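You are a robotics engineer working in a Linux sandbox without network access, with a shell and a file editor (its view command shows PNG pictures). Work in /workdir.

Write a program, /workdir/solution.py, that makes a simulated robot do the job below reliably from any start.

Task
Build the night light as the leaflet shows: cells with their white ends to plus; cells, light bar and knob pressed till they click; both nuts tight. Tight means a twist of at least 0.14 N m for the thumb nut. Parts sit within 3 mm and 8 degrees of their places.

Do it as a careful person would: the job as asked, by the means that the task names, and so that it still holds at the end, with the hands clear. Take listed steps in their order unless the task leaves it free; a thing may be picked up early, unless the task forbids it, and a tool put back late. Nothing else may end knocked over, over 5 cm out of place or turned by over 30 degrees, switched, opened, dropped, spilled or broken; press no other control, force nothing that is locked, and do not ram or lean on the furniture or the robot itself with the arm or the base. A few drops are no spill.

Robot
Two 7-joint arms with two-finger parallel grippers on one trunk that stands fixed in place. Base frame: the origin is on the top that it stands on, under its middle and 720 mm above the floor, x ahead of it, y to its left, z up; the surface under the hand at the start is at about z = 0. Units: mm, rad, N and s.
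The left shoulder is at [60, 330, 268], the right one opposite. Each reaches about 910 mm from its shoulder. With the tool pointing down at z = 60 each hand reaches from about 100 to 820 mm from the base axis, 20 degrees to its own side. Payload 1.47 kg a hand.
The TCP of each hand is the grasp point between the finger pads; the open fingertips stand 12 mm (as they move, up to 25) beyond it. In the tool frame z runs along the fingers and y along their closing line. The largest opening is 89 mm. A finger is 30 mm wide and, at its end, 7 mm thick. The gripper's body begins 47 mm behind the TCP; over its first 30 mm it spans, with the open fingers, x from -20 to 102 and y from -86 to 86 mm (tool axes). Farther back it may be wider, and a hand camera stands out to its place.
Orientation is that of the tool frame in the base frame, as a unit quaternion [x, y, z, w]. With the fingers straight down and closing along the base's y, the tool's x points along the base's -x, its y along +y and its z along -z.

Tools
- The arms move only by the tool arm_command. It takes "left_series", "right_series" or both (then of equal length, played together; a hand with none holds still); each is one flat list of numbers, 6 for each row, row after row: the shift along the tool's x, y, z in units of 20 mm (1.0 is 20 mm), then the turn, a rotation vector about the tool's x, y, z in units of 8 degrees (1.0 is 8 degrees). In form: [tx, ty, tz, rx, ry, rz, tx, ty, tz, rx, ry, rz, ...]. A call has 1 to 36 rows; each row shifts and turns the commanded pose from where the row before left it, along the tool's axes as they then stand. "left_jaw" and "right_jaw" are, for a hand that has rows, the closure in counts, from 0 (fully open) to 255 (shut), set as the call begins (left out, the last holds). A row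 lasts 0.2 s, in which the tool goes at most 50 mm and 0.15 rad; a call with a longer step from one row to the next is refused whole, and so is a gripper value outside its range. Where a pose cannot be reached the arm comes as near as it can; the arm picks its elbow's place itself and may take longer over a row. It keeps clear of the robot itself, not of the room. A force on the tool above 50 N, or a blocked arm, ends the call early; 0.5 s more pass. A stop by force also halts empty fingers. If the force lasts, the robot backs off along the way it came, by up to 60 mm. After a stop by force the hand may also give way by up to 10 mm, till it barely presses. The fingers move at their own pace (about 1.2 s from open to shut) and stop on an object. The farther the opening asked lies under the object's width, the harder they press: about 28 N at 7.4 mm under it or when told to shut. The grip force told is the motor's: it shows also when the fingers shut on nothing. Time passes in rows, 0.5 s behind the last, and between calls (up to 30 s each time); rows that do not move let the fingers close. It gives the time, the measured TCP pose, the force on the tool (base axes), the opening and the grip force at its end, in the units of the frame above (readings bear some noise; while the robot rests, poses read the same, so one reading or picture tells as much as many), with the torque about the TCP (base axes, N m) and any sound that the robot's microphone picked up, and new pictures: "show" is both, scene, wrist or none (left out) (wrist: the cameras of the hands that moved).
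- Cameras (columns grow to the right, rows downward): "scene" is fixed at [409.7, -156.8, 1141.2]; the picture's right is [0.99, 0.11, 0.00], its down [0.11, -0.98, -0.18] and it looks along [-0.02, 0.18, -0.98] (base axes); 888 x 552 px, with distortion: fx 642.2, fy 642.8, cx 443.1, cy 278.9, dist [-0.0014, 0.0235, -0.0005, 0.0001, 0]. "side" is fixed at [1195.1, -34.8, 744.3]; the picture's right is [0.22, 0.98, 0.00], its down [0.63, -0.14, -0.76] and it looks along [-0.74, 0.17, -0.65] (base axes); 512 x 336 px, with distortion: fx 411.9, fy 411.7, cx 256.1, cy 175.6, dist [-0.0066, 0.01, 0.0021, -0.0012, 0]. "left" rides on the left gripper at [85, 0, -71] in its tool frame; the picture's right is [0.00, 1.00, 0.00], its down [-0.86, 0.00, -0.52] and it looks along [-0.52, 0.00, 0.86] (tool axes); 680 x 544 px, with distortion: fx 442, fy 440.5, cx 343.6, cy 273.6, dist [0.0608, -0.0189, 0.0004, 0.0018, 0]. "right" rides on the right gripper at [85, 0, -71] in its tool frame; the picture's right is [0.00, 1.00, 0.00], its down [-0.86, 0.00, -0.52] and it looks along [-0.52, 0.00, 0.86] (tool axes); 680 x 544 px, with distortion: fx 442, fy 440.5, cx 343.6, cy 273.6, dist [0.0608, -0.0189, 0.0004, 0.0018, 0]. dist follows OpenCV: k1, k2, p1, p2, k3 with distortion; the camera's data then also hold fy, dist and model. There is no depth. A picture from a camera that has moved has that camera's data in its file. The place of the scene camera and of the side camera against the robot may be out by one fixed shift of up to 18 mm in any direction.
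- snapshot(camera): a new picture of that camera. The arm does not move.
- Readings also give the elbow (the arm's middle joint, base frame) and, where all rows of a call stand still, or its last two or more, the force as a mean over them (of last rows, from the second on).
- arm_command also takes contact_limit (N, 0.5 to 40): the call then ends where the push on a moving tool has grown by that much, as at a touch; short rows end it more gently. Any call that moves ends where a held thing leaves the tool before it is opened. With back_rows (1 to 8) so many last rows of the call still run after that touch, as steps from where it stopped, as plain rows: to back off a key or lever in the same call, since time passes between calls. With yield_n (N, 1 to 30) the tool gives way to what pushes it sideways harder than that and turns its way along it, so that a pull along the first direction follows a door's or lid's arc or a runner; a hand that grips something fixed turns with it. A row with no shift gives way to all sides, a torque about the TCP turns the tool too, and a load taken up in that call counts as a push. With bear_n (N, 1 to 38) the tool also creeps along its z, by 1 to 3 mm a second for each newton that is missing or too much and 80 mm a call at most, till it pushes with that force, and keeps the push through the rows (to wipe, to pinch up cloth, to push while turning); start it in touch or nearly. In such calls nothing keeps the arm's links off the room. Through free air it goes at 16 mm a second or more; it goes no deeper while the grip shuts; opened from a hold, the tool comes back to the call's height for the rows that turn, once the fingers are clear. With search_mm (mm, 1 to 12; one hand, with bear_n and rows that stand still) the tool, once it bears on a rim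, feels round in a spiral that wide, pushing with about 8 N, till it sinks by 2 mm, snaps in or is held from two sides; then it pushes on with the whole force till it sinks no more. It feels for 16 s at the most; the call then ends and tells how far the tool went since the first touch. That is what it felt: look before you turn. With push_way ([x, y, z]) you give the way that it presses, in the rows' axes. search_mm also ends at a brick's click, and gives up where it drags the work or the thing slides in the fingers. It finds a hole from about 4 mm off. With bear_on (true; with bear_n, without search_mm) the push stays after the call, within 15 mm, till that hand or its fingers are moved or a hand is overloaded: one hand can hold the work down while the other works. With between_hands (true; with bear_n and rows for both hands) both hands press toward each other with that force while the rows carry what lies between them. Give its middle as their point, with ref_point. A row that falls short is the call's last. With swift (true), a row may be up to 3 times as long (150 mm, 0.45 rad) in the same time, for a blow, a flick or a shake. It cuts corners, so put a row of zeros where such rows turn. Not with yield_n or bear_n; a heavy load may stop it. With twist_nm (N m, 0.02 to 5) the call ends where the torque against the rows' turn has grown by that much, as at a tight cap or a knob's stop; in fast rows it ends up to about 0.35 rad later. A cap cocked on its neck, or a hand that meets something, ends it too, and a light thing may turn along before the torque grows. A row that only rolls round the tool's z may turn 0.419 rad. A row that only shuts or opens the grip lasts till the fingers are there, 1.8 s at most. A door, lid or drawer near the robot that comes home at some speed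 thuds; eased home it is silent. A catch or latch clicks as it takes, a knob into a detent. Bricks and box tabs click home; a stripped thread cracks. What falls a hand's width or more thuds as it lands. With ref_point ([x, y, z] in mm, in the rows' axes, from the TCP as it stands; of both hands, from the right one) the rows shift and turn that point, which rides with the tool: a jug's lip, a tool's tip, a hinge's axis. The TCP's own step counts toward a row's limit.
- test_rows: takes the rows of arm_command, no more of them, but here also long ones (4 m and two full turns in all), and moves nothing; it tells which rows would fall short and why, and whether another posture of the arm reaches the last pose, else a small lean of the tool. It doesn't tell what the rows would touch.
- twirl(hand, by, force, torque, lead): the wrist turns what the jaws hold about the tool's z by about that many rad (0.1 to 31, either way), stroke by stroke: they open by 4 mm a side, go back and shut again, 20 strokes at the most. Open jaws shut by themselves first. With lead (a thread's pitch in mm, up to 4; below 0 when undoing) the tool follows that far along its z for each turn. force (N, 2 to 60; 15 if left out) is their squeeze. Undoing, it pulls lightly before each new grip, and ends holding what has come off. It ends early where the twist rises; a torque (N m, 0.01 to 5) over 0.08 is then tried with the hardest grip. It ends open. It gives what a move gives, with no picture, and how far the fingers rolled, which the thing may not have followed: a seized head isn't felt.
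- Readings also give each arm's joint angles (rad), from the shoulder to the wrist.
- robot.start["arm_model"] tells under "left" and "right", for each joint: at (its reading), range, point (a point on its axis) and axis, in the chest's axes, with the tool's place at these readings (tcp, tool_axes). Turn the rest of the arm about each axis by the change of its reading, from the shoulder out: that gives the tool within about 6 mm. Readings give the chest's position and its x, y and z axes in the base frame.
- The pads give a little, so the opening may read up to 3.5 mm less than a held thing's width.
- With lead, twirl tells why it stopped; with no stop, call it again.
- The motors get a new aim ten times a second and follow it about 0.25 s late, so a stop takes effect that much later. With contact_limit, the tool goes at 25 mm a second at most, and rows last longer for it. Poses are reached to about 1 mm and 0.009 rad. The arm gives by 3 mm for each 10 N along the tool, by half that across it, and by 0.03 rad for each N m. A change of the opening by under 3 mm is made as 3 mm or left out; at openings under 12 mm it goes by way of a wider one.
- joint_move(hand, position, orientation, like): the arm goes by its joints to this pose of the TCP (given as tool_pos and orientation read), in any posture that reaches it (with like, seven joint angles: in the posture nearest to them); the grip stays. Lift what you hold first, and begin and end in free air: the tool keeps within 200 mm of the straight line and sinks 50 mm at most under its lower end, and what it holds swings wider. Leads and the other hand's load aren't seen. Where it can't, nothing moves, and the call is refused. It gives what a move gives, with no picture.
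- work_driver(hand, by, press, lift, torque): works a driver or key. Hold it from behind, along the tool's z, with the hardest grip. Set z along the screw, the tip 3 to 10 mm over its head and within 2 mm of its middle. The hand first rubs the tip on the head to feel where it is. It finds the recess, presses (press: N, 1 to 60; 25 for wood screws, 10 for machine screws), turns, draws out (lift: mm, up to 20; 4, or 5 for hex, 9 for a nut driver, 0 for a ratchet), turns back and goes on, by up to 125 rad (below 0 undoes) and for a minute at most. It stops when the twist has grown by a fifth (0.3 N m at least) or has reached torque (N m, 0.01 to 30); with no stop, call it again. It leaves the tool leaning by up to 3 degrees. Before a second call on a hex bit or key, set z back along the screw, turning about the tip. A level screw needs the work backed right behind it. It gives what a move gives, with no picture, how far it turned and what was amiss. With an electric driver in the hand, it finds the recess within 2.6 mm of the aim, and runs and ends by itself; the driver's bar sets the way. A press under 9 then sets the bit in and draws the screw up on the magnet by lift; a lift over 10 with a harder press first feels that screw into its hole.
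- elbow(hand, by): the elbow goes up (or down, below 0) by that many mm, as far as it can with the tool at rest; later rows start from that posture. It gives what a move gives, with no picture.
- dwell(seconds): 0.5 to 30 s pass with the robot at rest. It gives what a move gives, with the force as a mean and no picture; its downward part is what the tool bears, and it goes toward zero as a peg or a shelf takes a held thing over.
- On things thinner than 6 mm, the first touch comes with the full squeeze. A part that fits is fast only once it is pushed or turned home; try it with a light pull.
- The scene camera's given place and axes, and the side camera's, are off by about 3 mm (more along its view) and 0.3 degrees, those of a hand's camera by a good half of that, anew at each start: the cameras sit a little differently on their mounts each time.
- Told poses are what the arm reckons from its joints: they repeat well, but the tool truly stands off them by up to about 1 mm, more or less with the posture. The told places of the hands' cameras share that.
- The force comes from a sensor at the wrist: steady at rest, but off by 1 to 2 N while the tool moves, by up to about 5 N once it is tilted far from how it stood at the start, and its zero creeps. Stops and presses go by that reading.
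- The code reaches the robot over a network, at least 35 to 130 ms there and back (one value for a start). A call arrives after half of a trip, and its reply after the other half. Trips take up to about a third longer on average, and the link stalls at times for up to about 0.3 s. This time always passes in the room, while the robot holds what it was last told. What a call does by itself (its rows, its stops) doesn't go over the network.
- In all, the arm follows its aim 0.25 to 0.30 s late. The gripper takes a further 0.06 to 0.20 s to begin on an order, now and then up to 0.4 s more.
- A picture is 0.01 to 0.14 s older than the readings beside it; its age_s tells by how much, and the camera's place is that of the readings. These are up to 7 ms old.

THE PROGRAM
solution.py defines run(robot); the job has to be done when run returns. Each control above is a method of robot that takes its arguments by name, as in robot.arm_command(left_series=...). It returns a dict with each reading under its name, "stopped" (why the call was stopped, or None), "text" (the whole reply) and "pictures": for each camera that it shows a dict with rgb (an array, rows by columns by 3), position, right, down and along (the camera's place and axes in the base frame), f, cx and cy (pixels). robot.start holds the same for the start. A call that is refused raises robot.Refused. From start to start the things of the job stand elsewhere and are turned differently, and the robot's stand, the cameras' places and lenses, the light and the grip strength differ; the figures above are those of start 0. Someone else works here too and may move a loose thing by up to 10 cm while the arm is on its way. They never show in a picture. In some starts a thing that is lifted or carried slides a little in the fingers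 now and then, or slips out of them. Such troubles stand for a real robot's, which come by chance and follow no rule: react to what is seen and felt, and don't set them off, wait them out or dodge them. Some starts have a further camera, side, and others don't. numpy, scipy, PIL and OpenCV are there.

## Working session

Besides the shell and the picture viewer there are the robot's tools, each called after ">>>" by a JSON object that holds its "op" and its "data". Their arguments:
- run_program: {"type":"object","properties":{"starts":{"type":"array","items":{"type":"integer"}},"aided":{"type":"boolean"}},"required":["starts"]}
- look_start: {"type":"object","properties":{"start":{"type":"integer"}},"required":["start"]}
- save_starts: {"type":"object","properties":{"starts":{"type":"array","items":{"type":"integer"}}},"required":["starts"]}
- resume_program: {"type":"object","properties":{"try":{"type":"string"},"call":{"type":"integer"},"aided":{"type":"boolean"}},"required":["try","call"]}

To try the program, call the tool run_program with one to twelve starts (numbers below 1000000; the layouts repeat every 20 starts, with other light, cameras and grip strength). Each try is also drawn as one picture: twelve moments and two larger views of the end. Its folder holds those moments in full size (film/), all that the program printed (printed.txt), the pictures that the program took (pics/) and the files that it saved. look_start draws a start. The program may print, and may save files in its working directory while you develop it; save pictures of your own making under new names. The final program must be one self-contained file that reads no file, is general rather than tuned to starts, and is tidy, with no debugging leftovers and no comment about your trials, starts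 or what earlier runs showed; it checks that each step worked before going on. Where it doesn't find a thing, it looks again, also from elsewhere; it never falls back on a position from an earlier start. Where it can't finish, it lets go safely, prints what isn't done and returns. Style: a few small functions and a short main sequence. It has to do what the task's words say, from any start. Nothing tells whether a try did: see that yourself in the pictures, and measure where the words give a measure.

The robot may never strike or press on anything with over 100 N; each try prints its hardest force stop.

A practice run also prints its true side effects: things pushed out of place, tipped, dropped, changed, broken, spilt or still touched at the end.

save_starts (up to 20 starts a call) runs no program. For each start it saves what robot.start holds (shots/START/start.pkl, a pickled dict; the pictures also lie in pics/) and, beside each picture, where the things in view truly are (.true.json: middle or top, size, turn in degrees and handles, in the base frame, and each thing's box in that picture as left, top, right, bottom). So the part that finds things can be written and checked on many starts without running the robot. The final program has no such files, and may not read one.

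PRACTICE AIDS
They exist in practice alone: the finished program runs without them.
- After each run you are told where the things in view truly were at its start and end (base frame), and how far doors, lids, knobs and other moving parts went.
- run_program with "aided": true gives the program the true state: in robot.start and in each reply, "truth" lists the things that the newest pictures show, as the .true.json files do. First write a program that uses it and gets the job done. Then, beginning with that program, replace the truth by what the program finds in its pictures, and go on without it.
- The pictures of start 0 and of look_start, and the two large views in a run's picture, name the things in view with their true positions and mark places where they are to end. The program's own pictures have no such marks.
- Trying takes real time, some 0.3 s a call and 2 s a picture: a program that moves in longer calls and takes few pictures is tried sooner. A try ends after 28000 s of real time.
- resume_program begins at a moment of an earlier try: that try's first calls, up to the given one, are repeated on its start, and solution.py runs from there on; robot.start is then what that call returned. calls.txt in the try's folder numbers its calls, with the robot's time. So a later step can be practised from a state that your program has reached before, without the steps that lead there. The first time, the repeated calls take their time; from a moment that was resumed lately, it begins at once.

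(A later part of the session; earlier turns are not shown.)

```bash
cd /workdir; cat src/c_vision.py
```

```text
# ------------------------------------------------------------------------------------------------------------ vision

SURE, LIKELY, FAINT = 0.6, 0.45, 0.35  # shares of an outline that lie on edges
GLARE = 250
WORK_AREA = (40, 820), (-500, 500)
SHADES = {  # each is higher on a thing of that colour than around it
    "white": lambda r, g, b: np.minimum(np.minimum(r, g), b),
    "dark": lambda r, g, b: -np.maximum(np.maximum(r, g), b),
    "grey": lambda r, g, b: b - r,
    "blue": lambda r, g, b: b - r,
    "wood": lambda r, g, b: r - (g + b) / 2,
    "green": lambda r, g, b: g - r,
    "yellow": lambda r, g, b: 0.6 * (r + g - b),
}


class View:
    """A picture of a hand's camera, with the camera's frame and the hand that shows in it."""

    def __init__(self, picture, frame, hand):
        self.rgb, self.frame, self.hand, self.shades = picture["rgb"], frame, hand, {}
        self.focus = picture["f"]
        self.lens = np.array([[picture["f"], 0, picture["cx"]], [0, picture["fy"], picture["cy"]], [0, 0, 1]])
        self.distortion = np.array(picture["dist"], float)

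    @property
    def eye(self):
        return self.frame[:3, 3]

    def move(self, correction):
        self.frame = correction @ self.frame
        self.hand = [Thing(part.kind, correction @ part.frame) for part in self.hand]

    def shade(self, name):
        """The picture in one shade, freed of distortion."""
        if name not in self.shades:
            image = cv2.GaussianBlur(SHADES[name](*cv2.split(self.rgb.astype(np.float32))), (0, 0), 0.6)
            maps = cv2.initUndistortRectifyMap(self.lens, self.distortion, None, self.lens, image.shape[::-1], 5)
            self.shades[name] = cv2.remap(image, *maps, cv2.INTER_CUBIC, borderValue=np.nan)
        return self.shades[name]

    def project(self, points):
        """The pixels of points, and their depths."""
        scaled = (points - self.eye) @ self.frame[:3, :3] @ self.lens.T
        return scaled[..., :2] / np.maximum(scaled[..., 2:], 1), scaled[..., 2]

    def shows(self, points, border=0):
        pixels, depths = self.project(points)
        return (depths > 20) & ((pixels > border) & (pixels < np.array(self.rgb.shape[1::-1]) - border)).all(-1)


def sample(image, pixels):
    return cv2.remap(image, pixels.astype(np.float32), None, cv2.INTER_LINEAR, borderValue=np.nan)


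def in_line(view, thing, other):
    """Whether the other thing may cover this one in the view, or show right behind it."""
    rays = np.array([thing.middle, other.middle]) - view.eye
    ranges = norm(rays, axis=1)
    widths = np.arcsin(np.minimum(np.array([thing.kind.radius, other.kind.radius]) / ranges, 1))
    return widths[1] > 1.5 or np.arccos(np.clip(rays[0] @ rays[1] / ranges.prod(), -1, 1)) < widths.sum()


def outline(view, thing, others):
    """The thing's edge points that stand out in the view, with the outward normal across the line of sight at each."""
    kind, eye = thing.kind, thing.local(view.eye)
    rays = kind.points - eye
    on_rim = ((kind.face_a * rays).sum(1) > 0) != ((kind.face_b * rays).sum(1) > 0)
    index = np.flatnonzero(on_rim & (kind.point_shades != "None") & view.shows(apply(thing.frame, kind.points), 12))
    rays = rays[index] / norm(rays[index], axis=1)[:, None]
    normals = np.cross(rays, kind.along[index])
    lengthwise = norm(normals, axis=1)
    normals *= (np.sign((normals * (kind.face_a + kind.face_b)[index]).sum(1)) / (lengthwise + 1e-9))[:, None]
    points, rays, normals = apply(thing.frame, kind.points[index]), *(np.array([rays, normals]) @ thing.frame[:3, :3].T)
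    clear, shades = lengthwise > 0.3, kind.point_shades[index]
    if kind is BAR and len(index):
        clear &= (shades == "white") | (sample(view.shade("white"), view.project(points[None])[0])[0] < GLARE)
    for other in [thing, *(other for other in others if in_line(view, thing, other))]:
        eye, unsure = other.local(view.eye), other in view.hand or (other.kind in PANELS and other is not thing)
        clear &= ~other.kind.crossed(eye, other.local(points - 2 * rays), 1 if unsure else -0.3)
        for shade in set(shades) & set(other.kind.shades):
            chosen = shades == shade
            behind = other.local((points + 1.2 * normals + 150 * rays)[chosen])
            clear[chosen] &= ~other.kind.crossed(eye, behind, 0, other.kind.shades == shade)
    return index[clear], points[clear], normals[clear]


def find_edges(view, thing, others, reach):
    """For each outline point, the plane through the eye and the nearest edge of its shade, within reach mm.

    Rows hold the point in the thing's frame, the plane, the edge's strength (0 to 1) and the size of a pixel there.
    """
    index, points, normals = outline(view, thing, others)
    if not len(index):
        return np.zeros((0, 9))
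    pixels, depths = view.project(points)
    across = (normals @ view.frame[:3, :3])[:, :2]
    across /= norm(across, axis=1)[:, None]
    span = max(2.0, reach * view.focus / np.median(depths))
    offsets = np.arange(-np.ceil(span) - 1.5, np.ceil(span) + 1.6, 0.5)
    profiles, shades = np.zeros((len(index), len(offsets))), thing.kind.point_shades[index]
    for shade in set(shades):
        chosen = shades == shade
        profiles[chosen] = sample(view.shade(shade), pixels[chosen, None] + offsets[:, None] * across[chosen, None])
    falls, offsets = np.nan_to_num(profiles[:, :-4] - profiles[:, 4:]), offsets[2:-2]
    peaks = falls[:, 1:-1] * (falls[:, 1:-1] >= np.maximum(falls[:, :-2], falls[:, 2:]))
    best = 1 + (peaks * np.exp(-0.5 * (offsets[1:-1] / span) ** 2)).argmax(1)
    before, fall, after = np.take_along_axis(falls, best[:, None] + (-1, 0, 1), 1).T
    offset = offsets[best] + 0.5 * np.clip((before - after) / np.minimum(2 * (before - 2 * fall + after), -1e-6), -1, 1)
    strength = np.clip((fall - 3) / 12, 0, 1) * (fall >= np.maximum(before, after))
    lines = np.column_stack([across, -(across * pixels).sum(1) - offset]) @ view.lens @ view.frame[:3, :3].T
    lines /= norm(lines, axis=1)[:, None]
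    return np.column_stack([thing.kind.points[index], lines, -lines @ view.eye, strength, depths / view.focus])


def stiffness(shifts, turns, frame=np.eye(4)):
    """The weight of a belief about a frame, from how far it may be off along and about the axes of a frame."""
    axes = np.kron(np.eye(2), frame[:3, :3])
    return axes @ np.diag(1 / np.square([*shifts, *turns])) @ axes.T


def fit(kind, guess, belief, views, others, reaches=(3, 1.5, 0.8)):
    """The frame near the guess at which the kind's outline lies on edges, and the share of the outline that does."""
    frame = guess
    for reach in reaches:
        edges = np.vstack([find_edges(view, Thing(kind, frame), [*others, *view.hand], reach) for view in views])
        normals, strength, noise = edges[:, 3:6], edges[:, 7], np.hypot(0.6 * edges[:, 8], 0.2)
        for _ in range(4):
            points = apply(frame, edges[:, :3])
            misses = (points * normals).sum(1) + edges[:, 6]
            weights = strength / (1 + (misses / np.maximum(reach / 2, noise)) ** 2) ** 2 / (3 * noise) ** 2
            rates = np.hstack([normals, np.cross(points - frame[:3, 3], normals)])
            drift = np.r_[(frame - guess)[:3, 3], turn_of(frame @ inv(guess))]
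            step = np.linalg.solve(belief + rates.T * weights @ rates, -belief @ drift - rates.T @ (weights * misses))
            frame = moved(frame, step[:3], step[3:])
    return frame, (strength * np.exp(-0.25 * (misses / noise) ** 2)).sum() / (len(edges) + 5)


def mask_of(view, kind, others):
    """An image that is NaN where the view shows the robot, or a known thing that could be taken for the kind."""
    mask = np.zeros(view.rgb.shape[:2], np.float32)
    for other in [*others, *view.hand]:
        for shade, corners in zip(other.kind.shades, other.kind.corners):
            pixels, depths = view.project(apply(other.frame, corners))
            if depths.min() > 5 and (shade == kind.slices[0][0] or other.kind.name in ("hand", "leaflet", "robot")):
                hull = cv2.convexHull(np.int32(pixels))
                cv2.polylines(cv2.fillConvexPoly(mask, hull, np.nan), [hull], True, np.nan, 5)
    return mask


def contrast_pairs(kind, shade, plane):
    """Pairs of points in a plane through the kind, one just inside and one just outside its solids of that shade."""
    span = np.arange(-1.6 * kind.radius - 10, 1.6 * kind.radius + 10, kind.step)
    points = apply(plane, grid(span, span, [0]))
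    inside = (kind.outside(points)[:, kind.shades == shade].min(1) < 0.1).reshape(len(span), -1)
    depths, nearest = distance_transform_edt(binary_dilation(inside), return_indices=True)
    points, chosen = points.reshape(len(span), -1, 3), inside & (depths < 4.5)
    return np.random.default_rng(0).permutation(np.stack([points[chosen], points[tuple(nearest)][chosen]], 1))[:60]


def likely_places(kind, views, others, count):
    """The upright frames at which the kind's outline shows the most contrast, the best first."""
    step, masks = kind.step, [mask_of(view, kind, others) for view in views]
    border = int(1.6 * kind.radius / step) + 8
    xs, ys = (np.arange(low - border * step, high + border * step, step) for low, high in WORK_AREA)

    @lru_cache(None)
    def layer(shade, height):
        places = grid(xs, ys, [height]).reshape(len(xs), len(ys), 3)
        seen = np.array([sample(view.shade(shade) + mask, view.project(places)[0]) for view, mask in zip(views, masks)])
        mean = cv2.divide(np.nansum(seen, 0), np.isfinite(seen).sum(0, np.float32))
        return np.maximum(mean, np.nanpercentile(mean, 90)) if kind is KNOB else mean

    def shifted(shade, point):
        row, column, level = np.round(point / (step, step, 2 * step)).astype(int) + (border, border, 0)
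        return layer(shade, 2 * step * level)[row:row + len(xs) - 2 * border, column:column + len(ys) - 2 * border]

    yaws = np.linspace(0, 2 * pi, 1 if kind in (KNOB, NUT) else 48, endpoint=False)
    scores = np.zeros((len(yaws), len(xs) - 2 * border, len(ys) - 2 * border), np.float32)
    for shade, plane in kind.slices:
        pairs = contrast_pairs(kind, shade, plane)
        for score, yaw in zip(scores, yaws):
            for inner, outer in apply(pose((0, 0, kind.level), (0, 0, yaw)), pairs):
                score += cv2.patchNaNs(shifted(shade, inner) - shifted(shade, outer), 0).clip(-40, 40) / len(pairs)
    best, found = scores.max(0), []
    for board in (other for other in others if other.kind is BOARD):
        places = board.local(grid(xs[border:-border], ys[border:-border], [0]))
        best[(abs(places[:, :2]) > BOARD.half[:2] + 200).any(1).reshape(best.shape)] = -99
    for _ in range(count):
        row, column = np.unravel_index(best.argmax(), best.shape)
        found.append(pose((xs[row + border], ys[column + border], 0), (0, 0, yaws[scores[:, row, column].argmax()])))
        cv2.circle(best, (int(column), int(row)), 4, -99, -1)
    return found


def tumbled(kind, places, views, others, seed):
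    """The frame near these places, turned any way, in which a flat kind shows the most contrast along its outline."""
    (shade, plane), dice, count = kind.slices[0], np.random.default_rng(seed), 3000
    images = [view.shade(shade) + mask_of(view, kind, others) for view in views]
    inner, outer = (contrast_pairs(kind, shade, plane) - kind.middle).transpose(1, 0, 2)
    turns = Rotation.random(count, random_state=seed)
    middles = np.resize([apply(place, kind.middle) for place in places], (count, 3))
    for spread in np.geomspace(1, 0.04, 14):
        turns = Rotation.from_rotvec(dice.normal(0, 0.4 * spread, (count, 3))) * turns
        middles = middles + dice.normal(0, 20 * spread, (count, 3))
        pairs = np.vstack([inner * (1 - spread * dice.random((len(inner), 1))), outer + 2 * spread * (outer - inner)])
        points = middles[:, None] + pairs @ turns.as_matrix().transpose(0, 2, 1)
        seen = np.array([np.split(sample(image, view.project(points)[0]), 2, 1) for view, image in zip(views, images)])
        scores = np.nan_to_num(seen[:, 0] - seen[:, 1]).clip(-40, 40).mean((0, 2)) + points[..., 2].min(1).clip(max=0)
        best = np.resize(np.argsort(-scores)[:int(30 + 300 * spread)], count)
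        turns, middles = turns[best], middles[best]
    return pose(middles[0], turns[0].as_rotvec()) @ pose(-kind.middle)


def is_possible(thing, other):
    """Whether the thing can be there beside the other one: not the same, not sunk in, nor small and half inside it."""
    if other.kind is thing.kind:
        return norm(thing.middle - other.middle) > 10
    if other.kind in (TABLE, BOARD) and thing.room_to(other, 0) < -6:
        return False
    gaps = other.kind.outside(other.local(thing.middle[None]))[0, other.kind.shades != "None"]
    return thing.kind not in SMALL or gaps.min(initial=99) > 3


def shows_pegs(bar, views):
    """Whether the views show pegs near the light bar's ends, as they do when it lies upside down."""
    spots = apply(bar.frame, [grid(x + np.arange(-2, 3), np.arange(-2, 3), [10]) for x in (-63, 63)])
    shades = np.vstack([sample(view.shade("white"), view.project(spots)[0]) for view in views])
    return np.nansum(np.sign(0.75 * shades.max(1) - shades.min(1))) > 0


def settle(kind, guesses, views, others, reaches):
    """The best fit from these guesses, as a thing, and its support. The first guess is trusted a little more."""
    def tried(guess, play=kind.play, bonus=0.0, reaches=reaches):
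        belief = stiffness((20, 20, play[0]), (*play[1:], 0.3), pose(turn=(0, 0, yaw_of(guess))))
        frame, support = fit(kind, guess, belief, views, others, reaches)
        thing, fallen = Thing(kind, frame), lean_of(frame) > 1
        support *= all(is_possible(thing, other) for other in others)
        support *= kind is not BAR or shows_pegs(thing, views) == fallen
        return support + bonus - 0.04 * (kind is COVER and fallen), thing, support

    trusted = [tried(guesses[0], bonus=0.03, reaches=some) for some in (reaches[-2:], reaches)]
    best = max(*trusted, *map(tried, guesses[1:]), key=first)
    if kind is BAR:
        best = max(best, *(tried(best[1].frame @ pose((n * LED_PITCH, 0, 0))) for n in (0, -1, 1)), key=first)
    if kind in PARTS:
        best = max(best, tried(best[1].frame, LOOSELY, -0.05), key=first)
    return best[1:]


def floor_under(point, boards):
    return BOARD_TOP * any((abs(board.local(point)[:2]) < BOARD.half[:2] + 1).all() for board in boards)


def search(kind, views, others):
    """Things of this kind that the views seem to show, each with its support, the best first."""
    found, boards = [], [other for other in others if other.kind is BOARD]
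    places, reaches = likely_places(kind, views, others, 6), (2 * kind.step, kind.step, 2, 1)
    for place in places:
        if kind in (COVER, *PANELS) and place[:3, 0] @ boards[0].frame[:3, 0] < 0:
            place = place @ HALF_TURN
        guesses = [raised(place, floor_under(apply(place, kind.middle), boards)) @ rest for rest in kind.rests]
        found.append(settle(kind, guesses, views, others, reaches))
    for seed in range(4 * (kind in PANELS)):
        if max(support for _, support in found) < SURE + 0.05:
            found.append(settle(kind, [tumbled(kind, places, views, others, seed)], views, others, reaches))
    return sorted(found, key=lambda pair: -pair[1])


def hole_vote(knob, views):
    """Above 0 where the views show a hole in the knob's underside or none in its top; below 0 the other way round."""
    vote = 0
    for view, (height, side) in product(views, ((0, -1), (16, 1))):
        eye = knob.local(view.eye) - (0, 0, height)
        if side * eye[2] > 0.25 * norm(eye):
            rings = apply(knob.frame, [drum(radius, height, height) for radius in (1, 2, 3, 5)])
            shades = sample(view.shade("dark"), view.project(rings)[0])
            vote += side * np.nan_to_num(0.1 - min(abs(np.diff(shades, axis=0) / np.median(shades)).mean(), 0.2))
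    return vote


def align(views, board, others):
    """Shifts each view so that all agree on where the board is."""
    belief = stiffness((3, 3, 0.01), (1e-4, 1e-4, 0.003))
    seen = [fit(BOARD, board.frame, belief, [view], others, (8, 5, 3, 2))[0] for view in views]
    board.frame = moved(board.frame, np.mean([frame - board.frame for frame in seen], 0)[:3, 3])
    for view, frame in zip(views, seen):
        view.move(board.frame @ inv(frame))
```

```bash
cd /workdir; cat src/d_arm.py
```

```text
# -------------------------------------------------------------------------------------------------------------- arms

CAMERA = pose((85, 0, -70.5), (0, -0.5433, 0)) @ pose(turn=(0, 0, pi / 2))
JOINT_GIVE = 1e-3 / np.array([1500, 1500, 1000, 1000, 1000, 800, 800])
TOOL_GIVE = np.diag([0.15, 0.15, 0.3])
ROW_UNITS = np.repeat([20, np.radians(8)], 3)
STILL = np.zeros(6)
LINK_RADIUS = 55


class Trouble(Exception):
    """A step did not work out."""


class Arm:
    """An arm with its gripper and camera. aim is the pose that it was last told; grasp, the held part's in the tool."""

    def __init__(self, robot, side):
        self.robot, self.side, self.inward = robot, side, 1 if side == "right" else -1
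        self.model = {key: np.array(value, float) for key, value in robot.start["arm_model"][side].items()}
        self.chest = pose(robot.start["chest position"])
        self.shoulder = apply(self.chest, self.model["point"][0])
        self.flange = pose(self.model["tcp"], Rotation.from_matrix(self.model["tool_axes"].T).as_rotvec())
        self.camera, self.clicks, self.zero = CAMERA, 0, np.zeros(3)
        self.held = self.grasp = self.taken_at = None
        self.read(robot.start)
        self.aim, self.parking = self.tool, downward((260, -470 * self.inward, 420), -0.6 * self.inward)
        self.parked_joints = self.solve(self.parking, self.rough_joints(self.parking, 1.2))
        self.parked_links = self.links(self.parked_joints)

    def chain(self, joints):
        """The joints' points and axes, and the tool's frame, at these angles."""
        frame, points, axes = self.chest, [], []
        for point, axis, angle in zip(self.model["point"], self.model["axis"], joints - self.model["at"]):
            points.append(apply(frame, point))
            axes.append(frame[:3, :3] @ axis)
            frame = frame @ pose(point, axis * angle) @ pose(-point)
        return np.array(points), np.array(axes), frame @ self.flange

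    def rough_joints(self, goal, swing):
        """Joint angles that roughly point the arm at the goal, with the shoulder swung inward by so much."""
        offset = goal[:3, 3] - 250 * goal[:3, 2] - self.shoulder
        bearing = np.arctan2(offset[1], offset[0])
        return np.array([self.inward * bearing + swing, 0.2, -swing, 2, 0, 1, self.inward * (bearing - yaw_of(goal))])

    def solve(self, goal, like):
        """The joint angles that reach the goal, like the given ones and with the same first angle, or None."""
        joints = like.copy()
        for _ in range(25):
            points, axes, tool = self.chain(joints)
            error = np.r_[(goal - tool)[:3, 3] / 300, turn_of(goal @ inv(tool))]
            if norm(error) < 1e-3:
                joints[6] = (joints[6] + pi) % (2 * pi) - pi
                low, high = self.model["range"].T
                return joints if np.minimum(joints - low, high - joints).min() > 0.12 and joints[3] > 0.7 else None
            rates = np.hstack([np.cross(axes, tool[:3, 3] - points) / 300, axes])[1:]
            step = np.linalg.solve(rates @ rates.T + 1e-3 * np.eye(6), rates @ error)
            joints[1:] += step / max(1, norm(step) / 0.7)
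        return None

    def lifted(self, tool, joints, floor):
        """Postures like the given one that have the tool higher and higher up, and above the floor, or drawn back."""
        lifts = np.unique(np.maximum((0, 40, 90, 160, 240, 330), floor - tool[2, 3]))
        postures = [self.solve(raised(tool, lift), joints) if lift else joints for lift in lifts]
        return [posture for posture in (*postures, self.solve(tool @ pose((0, 0, -90)), joints)) if posture is not None]

    def nudged(self, joints, dice):
        return np.clip(joints + dice.normal(0, 0.35, 7), *(self.model["range"] + (0.2, -0.2)).T)

    def links(self, joints):
        """The middles of balls of LINK_RADIUS that cover the arm from the shoulder to the wrist."""
        points, axes, _ = self.chain(joints)
        shoulder, elbow, wrist = points[[1, 3, 5]]
        housing = shoulder + 70 * self.inward * axes[1]
        return np.vstack([np.linspace(housing, points[2], 5), np.linspace(elbow, wrist, 6),
                          *(points[n] + np.outer((-45, 45), axes[n]) for n in (3, 5))])

    def hand(self, tool, gap=None):
        """The gripper, and what it holds, with the tool at this frame."""
        held = [Thing(self.held.kind, tool @ self.grasp)] if self.held else []
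        return [Thing(hand_kind(round(self.gap if gap is None else gap)), tool), *held]

    def read(self, reply):
        """Takes in a reply, and tells whether the call was stopped."""
        turn = Rotation.from_quat(reply[self.side + "_orientation"]).as_rotvec()
        self.reply, self.tool = reply, pose(reply[self.side + "_tool_pos"], turn)
        self.joints, self.force, self.moment, self.gap = (
            np.array(reply[self.side + key]) for key in ("_joint angles", "_ft_force", "_moment", "_finger_gap"))
        self.gap, self.clicks = float(self.gap), self.clicks + reply["text"].count("snap")
        if reply["stopped"]:
            self.aim = self.tool
        if self.held and "left the tool" in str(reply["stopped"]):
            lost, self.held = self.held, None
            lost.frame = raised(self.tool @ self.grasp, (self.taken_at - self.tool)[2, 3])
            raise Trouble(f"the {lost.kind.name} slipped out of the fingers")
        return bool(reply["stopped"])

    def send(self, rows, gap=None, **options):
        """Plays rows of shifts in mm and turns in rad."""
        if gap is not None:
            options[self.side + "_jaw"] = round(255 * (1 - min(gap / OPEN, 1)))
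        series = (np.array(rows) / ROW_UNITS).ravel().tolist()
        return any(self.read(self.robot.arm_command(**{self.side + "_series": series[n:n + 216]}, **options))
                   for n in range(0, len(series), 216))

    def move(self, goal, step=10, **options):
        """Moves the tool straight to the goal, so many mm a row, and tells whether it was stopped."""
        change, self.aim = inv(self.aim) @ goal, goal
        count = int(max(norm(change[:3, 3]) / step, norm(turn_of(change)) / 0.1)) + 1
        shift, turn = change[:3, 3] / count, turn_of(change) / count
        return self.send([np.r_[apply(pose(turn=-n * turn), shift), turn] for n in range(count)] + [STILL], **options)

    def swing(self, joints, goal):
        """Goes by the joints to the goal in that posture, or else straight if near. Tells whether it was stopped."""
        place, orientation = goal[:3, 3].tolist(), Rotation.from_matrix(goal[:3, :3]).as_quat().tolist()
        try:
            reply = self.robot.joint_move(hand=self.side, position=place, orientation=orientation, like=joints.tolist())
        except self.robot.Refused:
            if abs(joints - self.joints).max() > 0.6:
                raise Trouble("the arm found no way")
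            return self.move(goal)
        self.aim = goal
        return self.read(reply)

    def look(self):
        self.send([STILL], show="wrist")
        picture = self.reply["pictures"][self.side]
        axes = np.column_stack([picture[key] for key in ("right", "down", "along")]) @ CAMERA[:3, :3].T
        self.tool = pose(self.tool[:3, 3], Rotation.from_matrix(axes).as_rotvec())
        return View(picture, self.tool @ self.camera, self.hand(self.tool))

    def grip(self, gap):
        self.send([STILL], gap)

    def reach(self, goal):
        """Moves to a goal close by through free air, and takes out what the arm lags behind."""
        self.move(goal)
        for _ in range(3):
            miss = (goal - self.tool)[:3, 3]
            if norm(miss) > 4:
                raise Trouble("the arm fell short")
            if norm(miss[:2]) > 0.45:
                self.move(moved(self.aim, 0.7 * miss))
        self.zero = self.force

    def touch(self, shift):
        """Moves slowly by the shift, and tells whether the tool met something."""
        return self.move(moved(self.aim, shift), 2, contact_limit=4)

    def push(self, force):
        """Bears straight down with this force, allowing for how the arm gives."""
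        points, axes, tool = self.chain(self.joints)
        rates = np.cross(axes, tool[:3, 3] - points)
        give = rates.T * JOINT_GIVE @ rates + tool[:3, :3] @ TOOL_GIVE @ tool[:3, :3].T
        self.move(moved(self.aim, give @ np.clip(self.force - self.zero - (0, 0, force), -10, 40)), 1.5)

    def roll(self, angle, step=0.4, **options):
        """Turns the tool about its own axis, and tells whether it was stopped."""
        count, self.aim = int(abs(angle) / step) + 1, self.aim @ pose(turn=(0, 0, angle))
        return self.send([(0, 0, 0, 0, 0, angle / count)] * count, **options)

    def calibrate(self, views):
        """Corrects the camera's place on the hand from where the open fingers show in these views."""
        tools = [view.hand[0].frame for view in views]
        for view, tool in zip(views, tools):
            view.frame, view.hand = CAMERA, []
        fingers, _ = fit(OPEN_FINGERS, np.eye(4), stiffness((3, 3, 3), (1e-5,) * 3), views, [], (5, 4, 3, 2, 1, 0.6))
        self.camera = moved(CAMERA, -fingers[:3, 3])
        for view, tool in zip(views, tools):
            view.frame, view.hand = tool @ self.camera, self.hand(tool)
```

```bash
cd /workdir; cat src/e_bench.py
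```

```text
# ------------------------------------------------------------------------------------------------------------- bench

SURVEY_TURNS = (0, 0.5, -0.5)
SURVEY_SPOTS = [(230, 130, 430), (520, 150, 380)]


class Bench:
    """The two arms, the things known to be on the table, and the parts among them that are built onto the base."""

    def __init__(self, robot):
        self.arms = [Arm(robot, "right"), Arm(robot, "left")]
        self.things, self.built = [Thing(TABLE), Thing(STAND), Thing(BERTH), Thing(UNSEEN)], []
        self.out, self.board, self.base = self.arms[1], None, None
        self.setbacks, self.dice = 0, np.random.default_rng(0)

    def whim(self):
        """A random cost that grows with the setbacks, so that what failed is not tried the same way again."""
        return self.dice.random() * min(self.setbacks, 3)

    def others(self, *things):
        """The things on the table but these."""
        return [thing for thing in self.things if thing not in (*things, *(arm.held for arm in self.arms))]

    def loose(self, kind):
        return [thing for thing in self.others(*self.built) if thing.kind is kind]

    def room(self, parts, limit, *ignored):
        """How far the parts are from the things on the table, up to the limit."""
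        for part, thing in product(parts, self.others(*ignored)):
            limit = part.room_to(thing, limit)
        return limit

    def partner(self, arm):
        return self.arms[arm is self.arms[0]]

    def link_room(self, arm, joints, other_links=None):
        """How far the arm's links are from the tall things and from the other arm's, which is parked if not told."""
        tall = [thing.surface for thing in self.things if thing.kind in (STAND, LEAFLET, UNSEEN)]
        links, other_links = arm.links(joints), self.partner(arm).parked_links if other_links is None else other_links
        return min(cdist(links, np.vstack(tall)).min(), cdist(links, other_links).min() - LINK_RADIUS) - LINK_RADIUS

    def posture(self, arm, tool):
        """Joint angles that reach the tool frame with the links clear, or None."""
        best, most = None, 8
        for swing in (0, 0.3, 0.6, 0.9, 1.2, -0.3, -0.6):
            joints = arm.solve(tool, arm.rough_joints(tool, swing))
            room = -1 if joints is None else self.link_room(arm, joints)
            if room > most:
                best, most = joints, room
            if most > 35 or (best is None and joints is None and swing > 0):
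                break
        return best

    def strain(self, arm, tool, lift=90):
        """The cost of reaching the tool frame: for a stretched or folded elbow, a wound-up wrist and near obstacles."""
        joints = self.posture(arm, tool)
        if joints is None or arm.solve(raised(tool, lift), joints) is None:
            return np.inf
        cramped = max(0, 35 - self.link_room(arm, joints))
        return 5 * max(0, 1.5 - joints[3]) + 10 * max(0, joints[3] - 2.8) + abs(joints[6]) / 5 + cramped / 6

    def rooms(self, arm, joints):
        """How far the hand and the links are from everything in this posture, with the other arm where it is now."""
        hand, other = arm.hand(arm.chain(joints)[2]), self.partner(arm)
        limit = min(part.room_to(thing, 15) for part, thing in product(hand, other.hand(other.tool)))
        return np.array([self.room(hand, limit), self.link_room(arm, joints, other.links(other.joints))])

    def is_clear(self, arm, route, margins):
        legs = sorted(zip(route, route[1:]), key=lambda leg: -norm(leg[1] - leg[0]))
        return all((self.rooms(arm, joints) >= margins).all() for start, end in legs
                   for joints in np.linspace(start, end, int(abs(end - start).max() / 0.06) + 3)[1:-1])

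    def route(self, arm, goal):
        """Postures that lead to the goal clear of everything: up, across and down, or else by some posture aside."""
        start, end = arm.joints, arm.parked_joints if goal is arm.parking else self.posture(arm, goal)
        if end is None:
            raise Trouble("a pose is out of reach")
        floor = 100 if norm((goal - arm.tool)[:2, 3]) > 80 else 0
        ups, downs = arm.lifted(arm.tool, start, floor), arm.lifted(goal, end, floor)
        pairs = sorted(product(range(len(ups)), range(len(downs))), key=sum)
        routes = [[start, ups[up], downs[down], end] for up, down in pairs]
        detours = [[start, up, arm.nudged((up + down) / 2, self.dice), down, end] for _, up, down, _ in routes * 8]
        rooms = np.minimum(self.rooms(arm, start), self.rooms(arm, end))
        for wanted, route in [*product((15, 6), routes), *product([10], detours)]:
            if self.is_clear(arm, route, np.minimum(np.minimum(rooms, 1.3 * rooms), wanted) - 2):
                return route
        raise Trouble("no clear way was found")

    def follow(self, arm, goal):
        route = self.route(arm, goal)
        steps = [joints for start, end in zip(route, route[1:]) if start is not end
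                 for joints in np.linspace(start, end, int(abs(end - start)[:6].max() / 0.8) + 2)[1:]]
        for joints in steps:
            if arm.swing(joints, goal if joints is steps[-1] else arm.chain(joints)[2]):
                raise Trouble("the arm was stopped on its way")

    def park(self):
        if self.out:
            self.follow(self.out, self.out.parking)
        self.out = None

    def travel(self, arm, goal):
        """Takes the tool to the goal, with the other arm out of the way."""
        if self.out is not arm:
            self.park()
        self.out = arm
        self.follow(arm, goal)

    def look_from(self, arm, tool):
        self.travel(arm, tool)
        if arm.gap < OPEN - 1:
            arm.grip(OPEN)
        return arm.look()

    def survey(self, turn=0.0):
        """Views of the whole table from high up, by the cameras of the empty hands."""
        views = []
        for arm in (arm for arm in self.arms if not arm.held):
            own = []
            for x, y, z in SURVEY_SPOTS:
                tool = downward((x + 40 * abs(turn), -y * arm.inward, z), turn * arm.inward, 0.54)
                own.append(self.look_from(arm, tool))
            if arm.camera is CAMERA:
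                arm.calibrate(own)
            views += own
        return views

    def find_fixtures(self):
        """Surveys the table, and again from elsewhere till the board and the leaflet show. Returns the views."""
        views, known = [], self.things[:-1]
        for turn in SURVEY_TURNS:
            views += self.survey(turn)
            found = [board for board, support in search(BOARD, views, known)[:1] if support > FAINT]
            if found:
                align(views, found[0], known)
                found += [leaflet for leaflet, support in search(LEAFLET, views, known + found)[:1] if support > FAINT]
            if len(found) == 2:
                break
        if not found:
            raise Trouble("the board was not found")
        self.board, self.things = found[0], known + found
        return views

    def take_stock(self):
        """Finds the base and all parts, and looks closer at those that are in doubt."""
        for arm in self.arms:
            arm.move(raised(arm.tool, max(0, 380 - arm.tool[2, 3])), 30)
        views, supports = self.find_fixtures(), {}
        for kind in (BASE, *PARTS):
            thing, supports[thing] = search(kind, views, self.things)[0]
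            self.things.append(thing)
        if not self.loose(LEAFLET) and min(supports.values()) < FAINT:
            self.things.append(Thing(UNSEEN))
            raise Trouble("the leaflet is not standing and may be lying on parts that do not show")
        self.base = self.loose(BASE)[0]
        self.locate(self.base)
        for part in (thing for thing in supports if thing.kind in PARTS and supports[thing] < SURE):
            try:
                self.locate(part)
            except Trouble:
                self.things.remove(part)

    def next_part(self, kind):
        """The topmost loose part of this kind. One that has not been seen so far is searched for again."""
        if not self.loose(kind):
            self.things.append(search(kind, self.survey(), self.things)[0][0])
        return max(self.loose(kind), key=lambda thing: thing.middle[2])

    def build_in(self, thing):
        """Notes that the part is in its place. With the cover on, the base hides what is under it."""
        self.built.append(thing)
        if thing.kind is COVER:
            self.things, self.built, self.base.kind = self.others(*self.built), [], COVERED_BASE

    def viewpoint(self, thing, earlier):
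        """The best arm and tool frame for a close look at the thing, from another side than the earlier views."""
        options = []
        for arm, extra, tilt, yaw in product(self.arms, (0, 70, 150), (0, -0.3, 0.3), np.arange(12) * pi / 6):
            distance = 150 + thing.kind.radius + extra
            tool = downward(thing.middle, yaw, tilt) @ pose(-apply(CAMERA, (0, 0, distance)))
            alike = max([0, *(abs(view.frame[:3, 0] @ tool[:3, 1] + 0.1) for view in earlier)])
            way = 2 * (arm is not self.out) + angle_between(arm.tool, tool) / 3
            cost = extra / 70 + 2 * abs(tilt) + 6 * alike + way + self.whim()
            options += [] if arm.held else [(cost, arm, tool)]
        best = (99, None, None)
        for cost, arm, tool in sorted(options, key=first):
            if cost < best[0] and self.room(arm.hand(tool, OPEN), 20) >= 20:
                eye, points = apply(tool, CAMERA[:3, 3]), thing.surface[::7]
                hidden = np.any([other.kind.crossed(other.local(eye), other.local(points), -1)
                                 for other in self.others(thing, self.base, *self.built)], 0)
                best = min(best, (cost + 6 * hidden.mean() + self.strain(arm, tool, 50) / 2, arm, tool), key=first)
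        if best[1] is None:
            raise Trouble(f"the {thing.kind.name} cannot be looked at")
        return best[1:]

    def look_at(self, thing, views):
        return [*views, self.look_from(*self.viewpoint(thing, views))]

    def on_base(self, thing):
        return (abs(self.base.local(thing.middle)[:2]) < BASE.half[:2]).all() and thing.kind in PARTS

    def shift(self, thing, frame):
        """Notes that the thing is at this frame. All that is on the base goes along with it."""
        change = frame @ inv(thing.frame)
        for part in [thing, *filter(self.on_base, self.others() if thing is self.base else ())]:
            part.frame = change @ part.frame

    def refit(self, thing, views, guesses=(), reaches=(5, 3, 1.5, 0.8)):
        """Measures the thing anew, and tells whether the views show it."""
        if thing in (self.board, self.base):
            self.shift(thing, pose((*thing.frame[:2, 3], thing.kind.level), (0, 0, yaw_of(thing.frame))))
        found, support = settle(thing.kind, [thing.frame, *guesses], views, self.others(thing), reaches)
        if thing.kind is KNOB and hole_vote(found, views) < 0:
            found, support = settle(KNOB, [found.frame @ KNOB_FLIP], views, self.others(thing), reaches)
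        if thing.kind in SMALL:
            found.frame = levelled(found.frame, thing.kind.middle, 0 if thing.kind is CELL else 2)
        if support > LIKELY:
            self.shift(thing, found.frame)
        return support > LIKELY

    def rest_guesses(self, thing):
        """Other ways in which a part may lie on its spot, at its height or on what is under it."""
        floor, flips = floor_under(thing.middle, [self.board]), BOTH_WAYS[:1 + (thing.kind is CELL)]
        spot = pose((0, 0, floor), (0, 0, np.arctan2(thing.frame[1, 0], thing.frame[0, 0])))
        rests = [spot @ flip @ rest for rest in thing.kind.rests for flip in flips]
        return [moved(rest, (thing.middle - apply(rest, thing.kind.middle)) * (1, 1, kept))
                for rest in rests for kept in (1, 0) if thing is not self.base]

    def measure(self, thing):
        """Looks at the thing and its neighbours from two sides or more; returns the views, and whether they show it."""
        views = self.look_at(thing, self.look_at(thing, []))
        for other in self.others(thing, *self.built):
            if other.kind in (BOARD, self.base.kind, BAR, CELL, KNOB) and other.room_to(thing, 30) < 30:
                self.refit(other, views)
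        seen = self.refit(thing, views, self.rest_guesses(thing))
        if seen and thing.kind in (KNOB, NUT) and lean_of(thing.frame) > 0.25:
            views = self.look_at(thing, self.look_at(thing, views))
            seen = self.refit(thing, views, self.rest_guesses(thing))
        return views, seen

    def locate(self, thing):
        """Measures the thing; where it is not seen, searches for it nearby and then all over the table."""
        views, seen = self.measure(thing)
        if not seen and self.on_base(thing):
            self.locate(self.base)
            views, seen = self.measure(thing)
        for turn in () if seen else (None, *SURVEY_TURNS[::-1]):
            views, tried = views if turn is None else self.survey(turn), []
            others = self.others(thing, *(self.built if thing is self.base else ()))
            for found, support in search(thing.kind, views, others):
                if support > FAINT and all(norm(found.middle - place) > 15 for place in tried):
                    tried.append(found.middle)
                    self.shift(thing, found.frame)
                    if self.measure(thing)[1]:
                        return
        if not seen:
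            raise Trouble(f"the {thing.kind.name} was not found")
```

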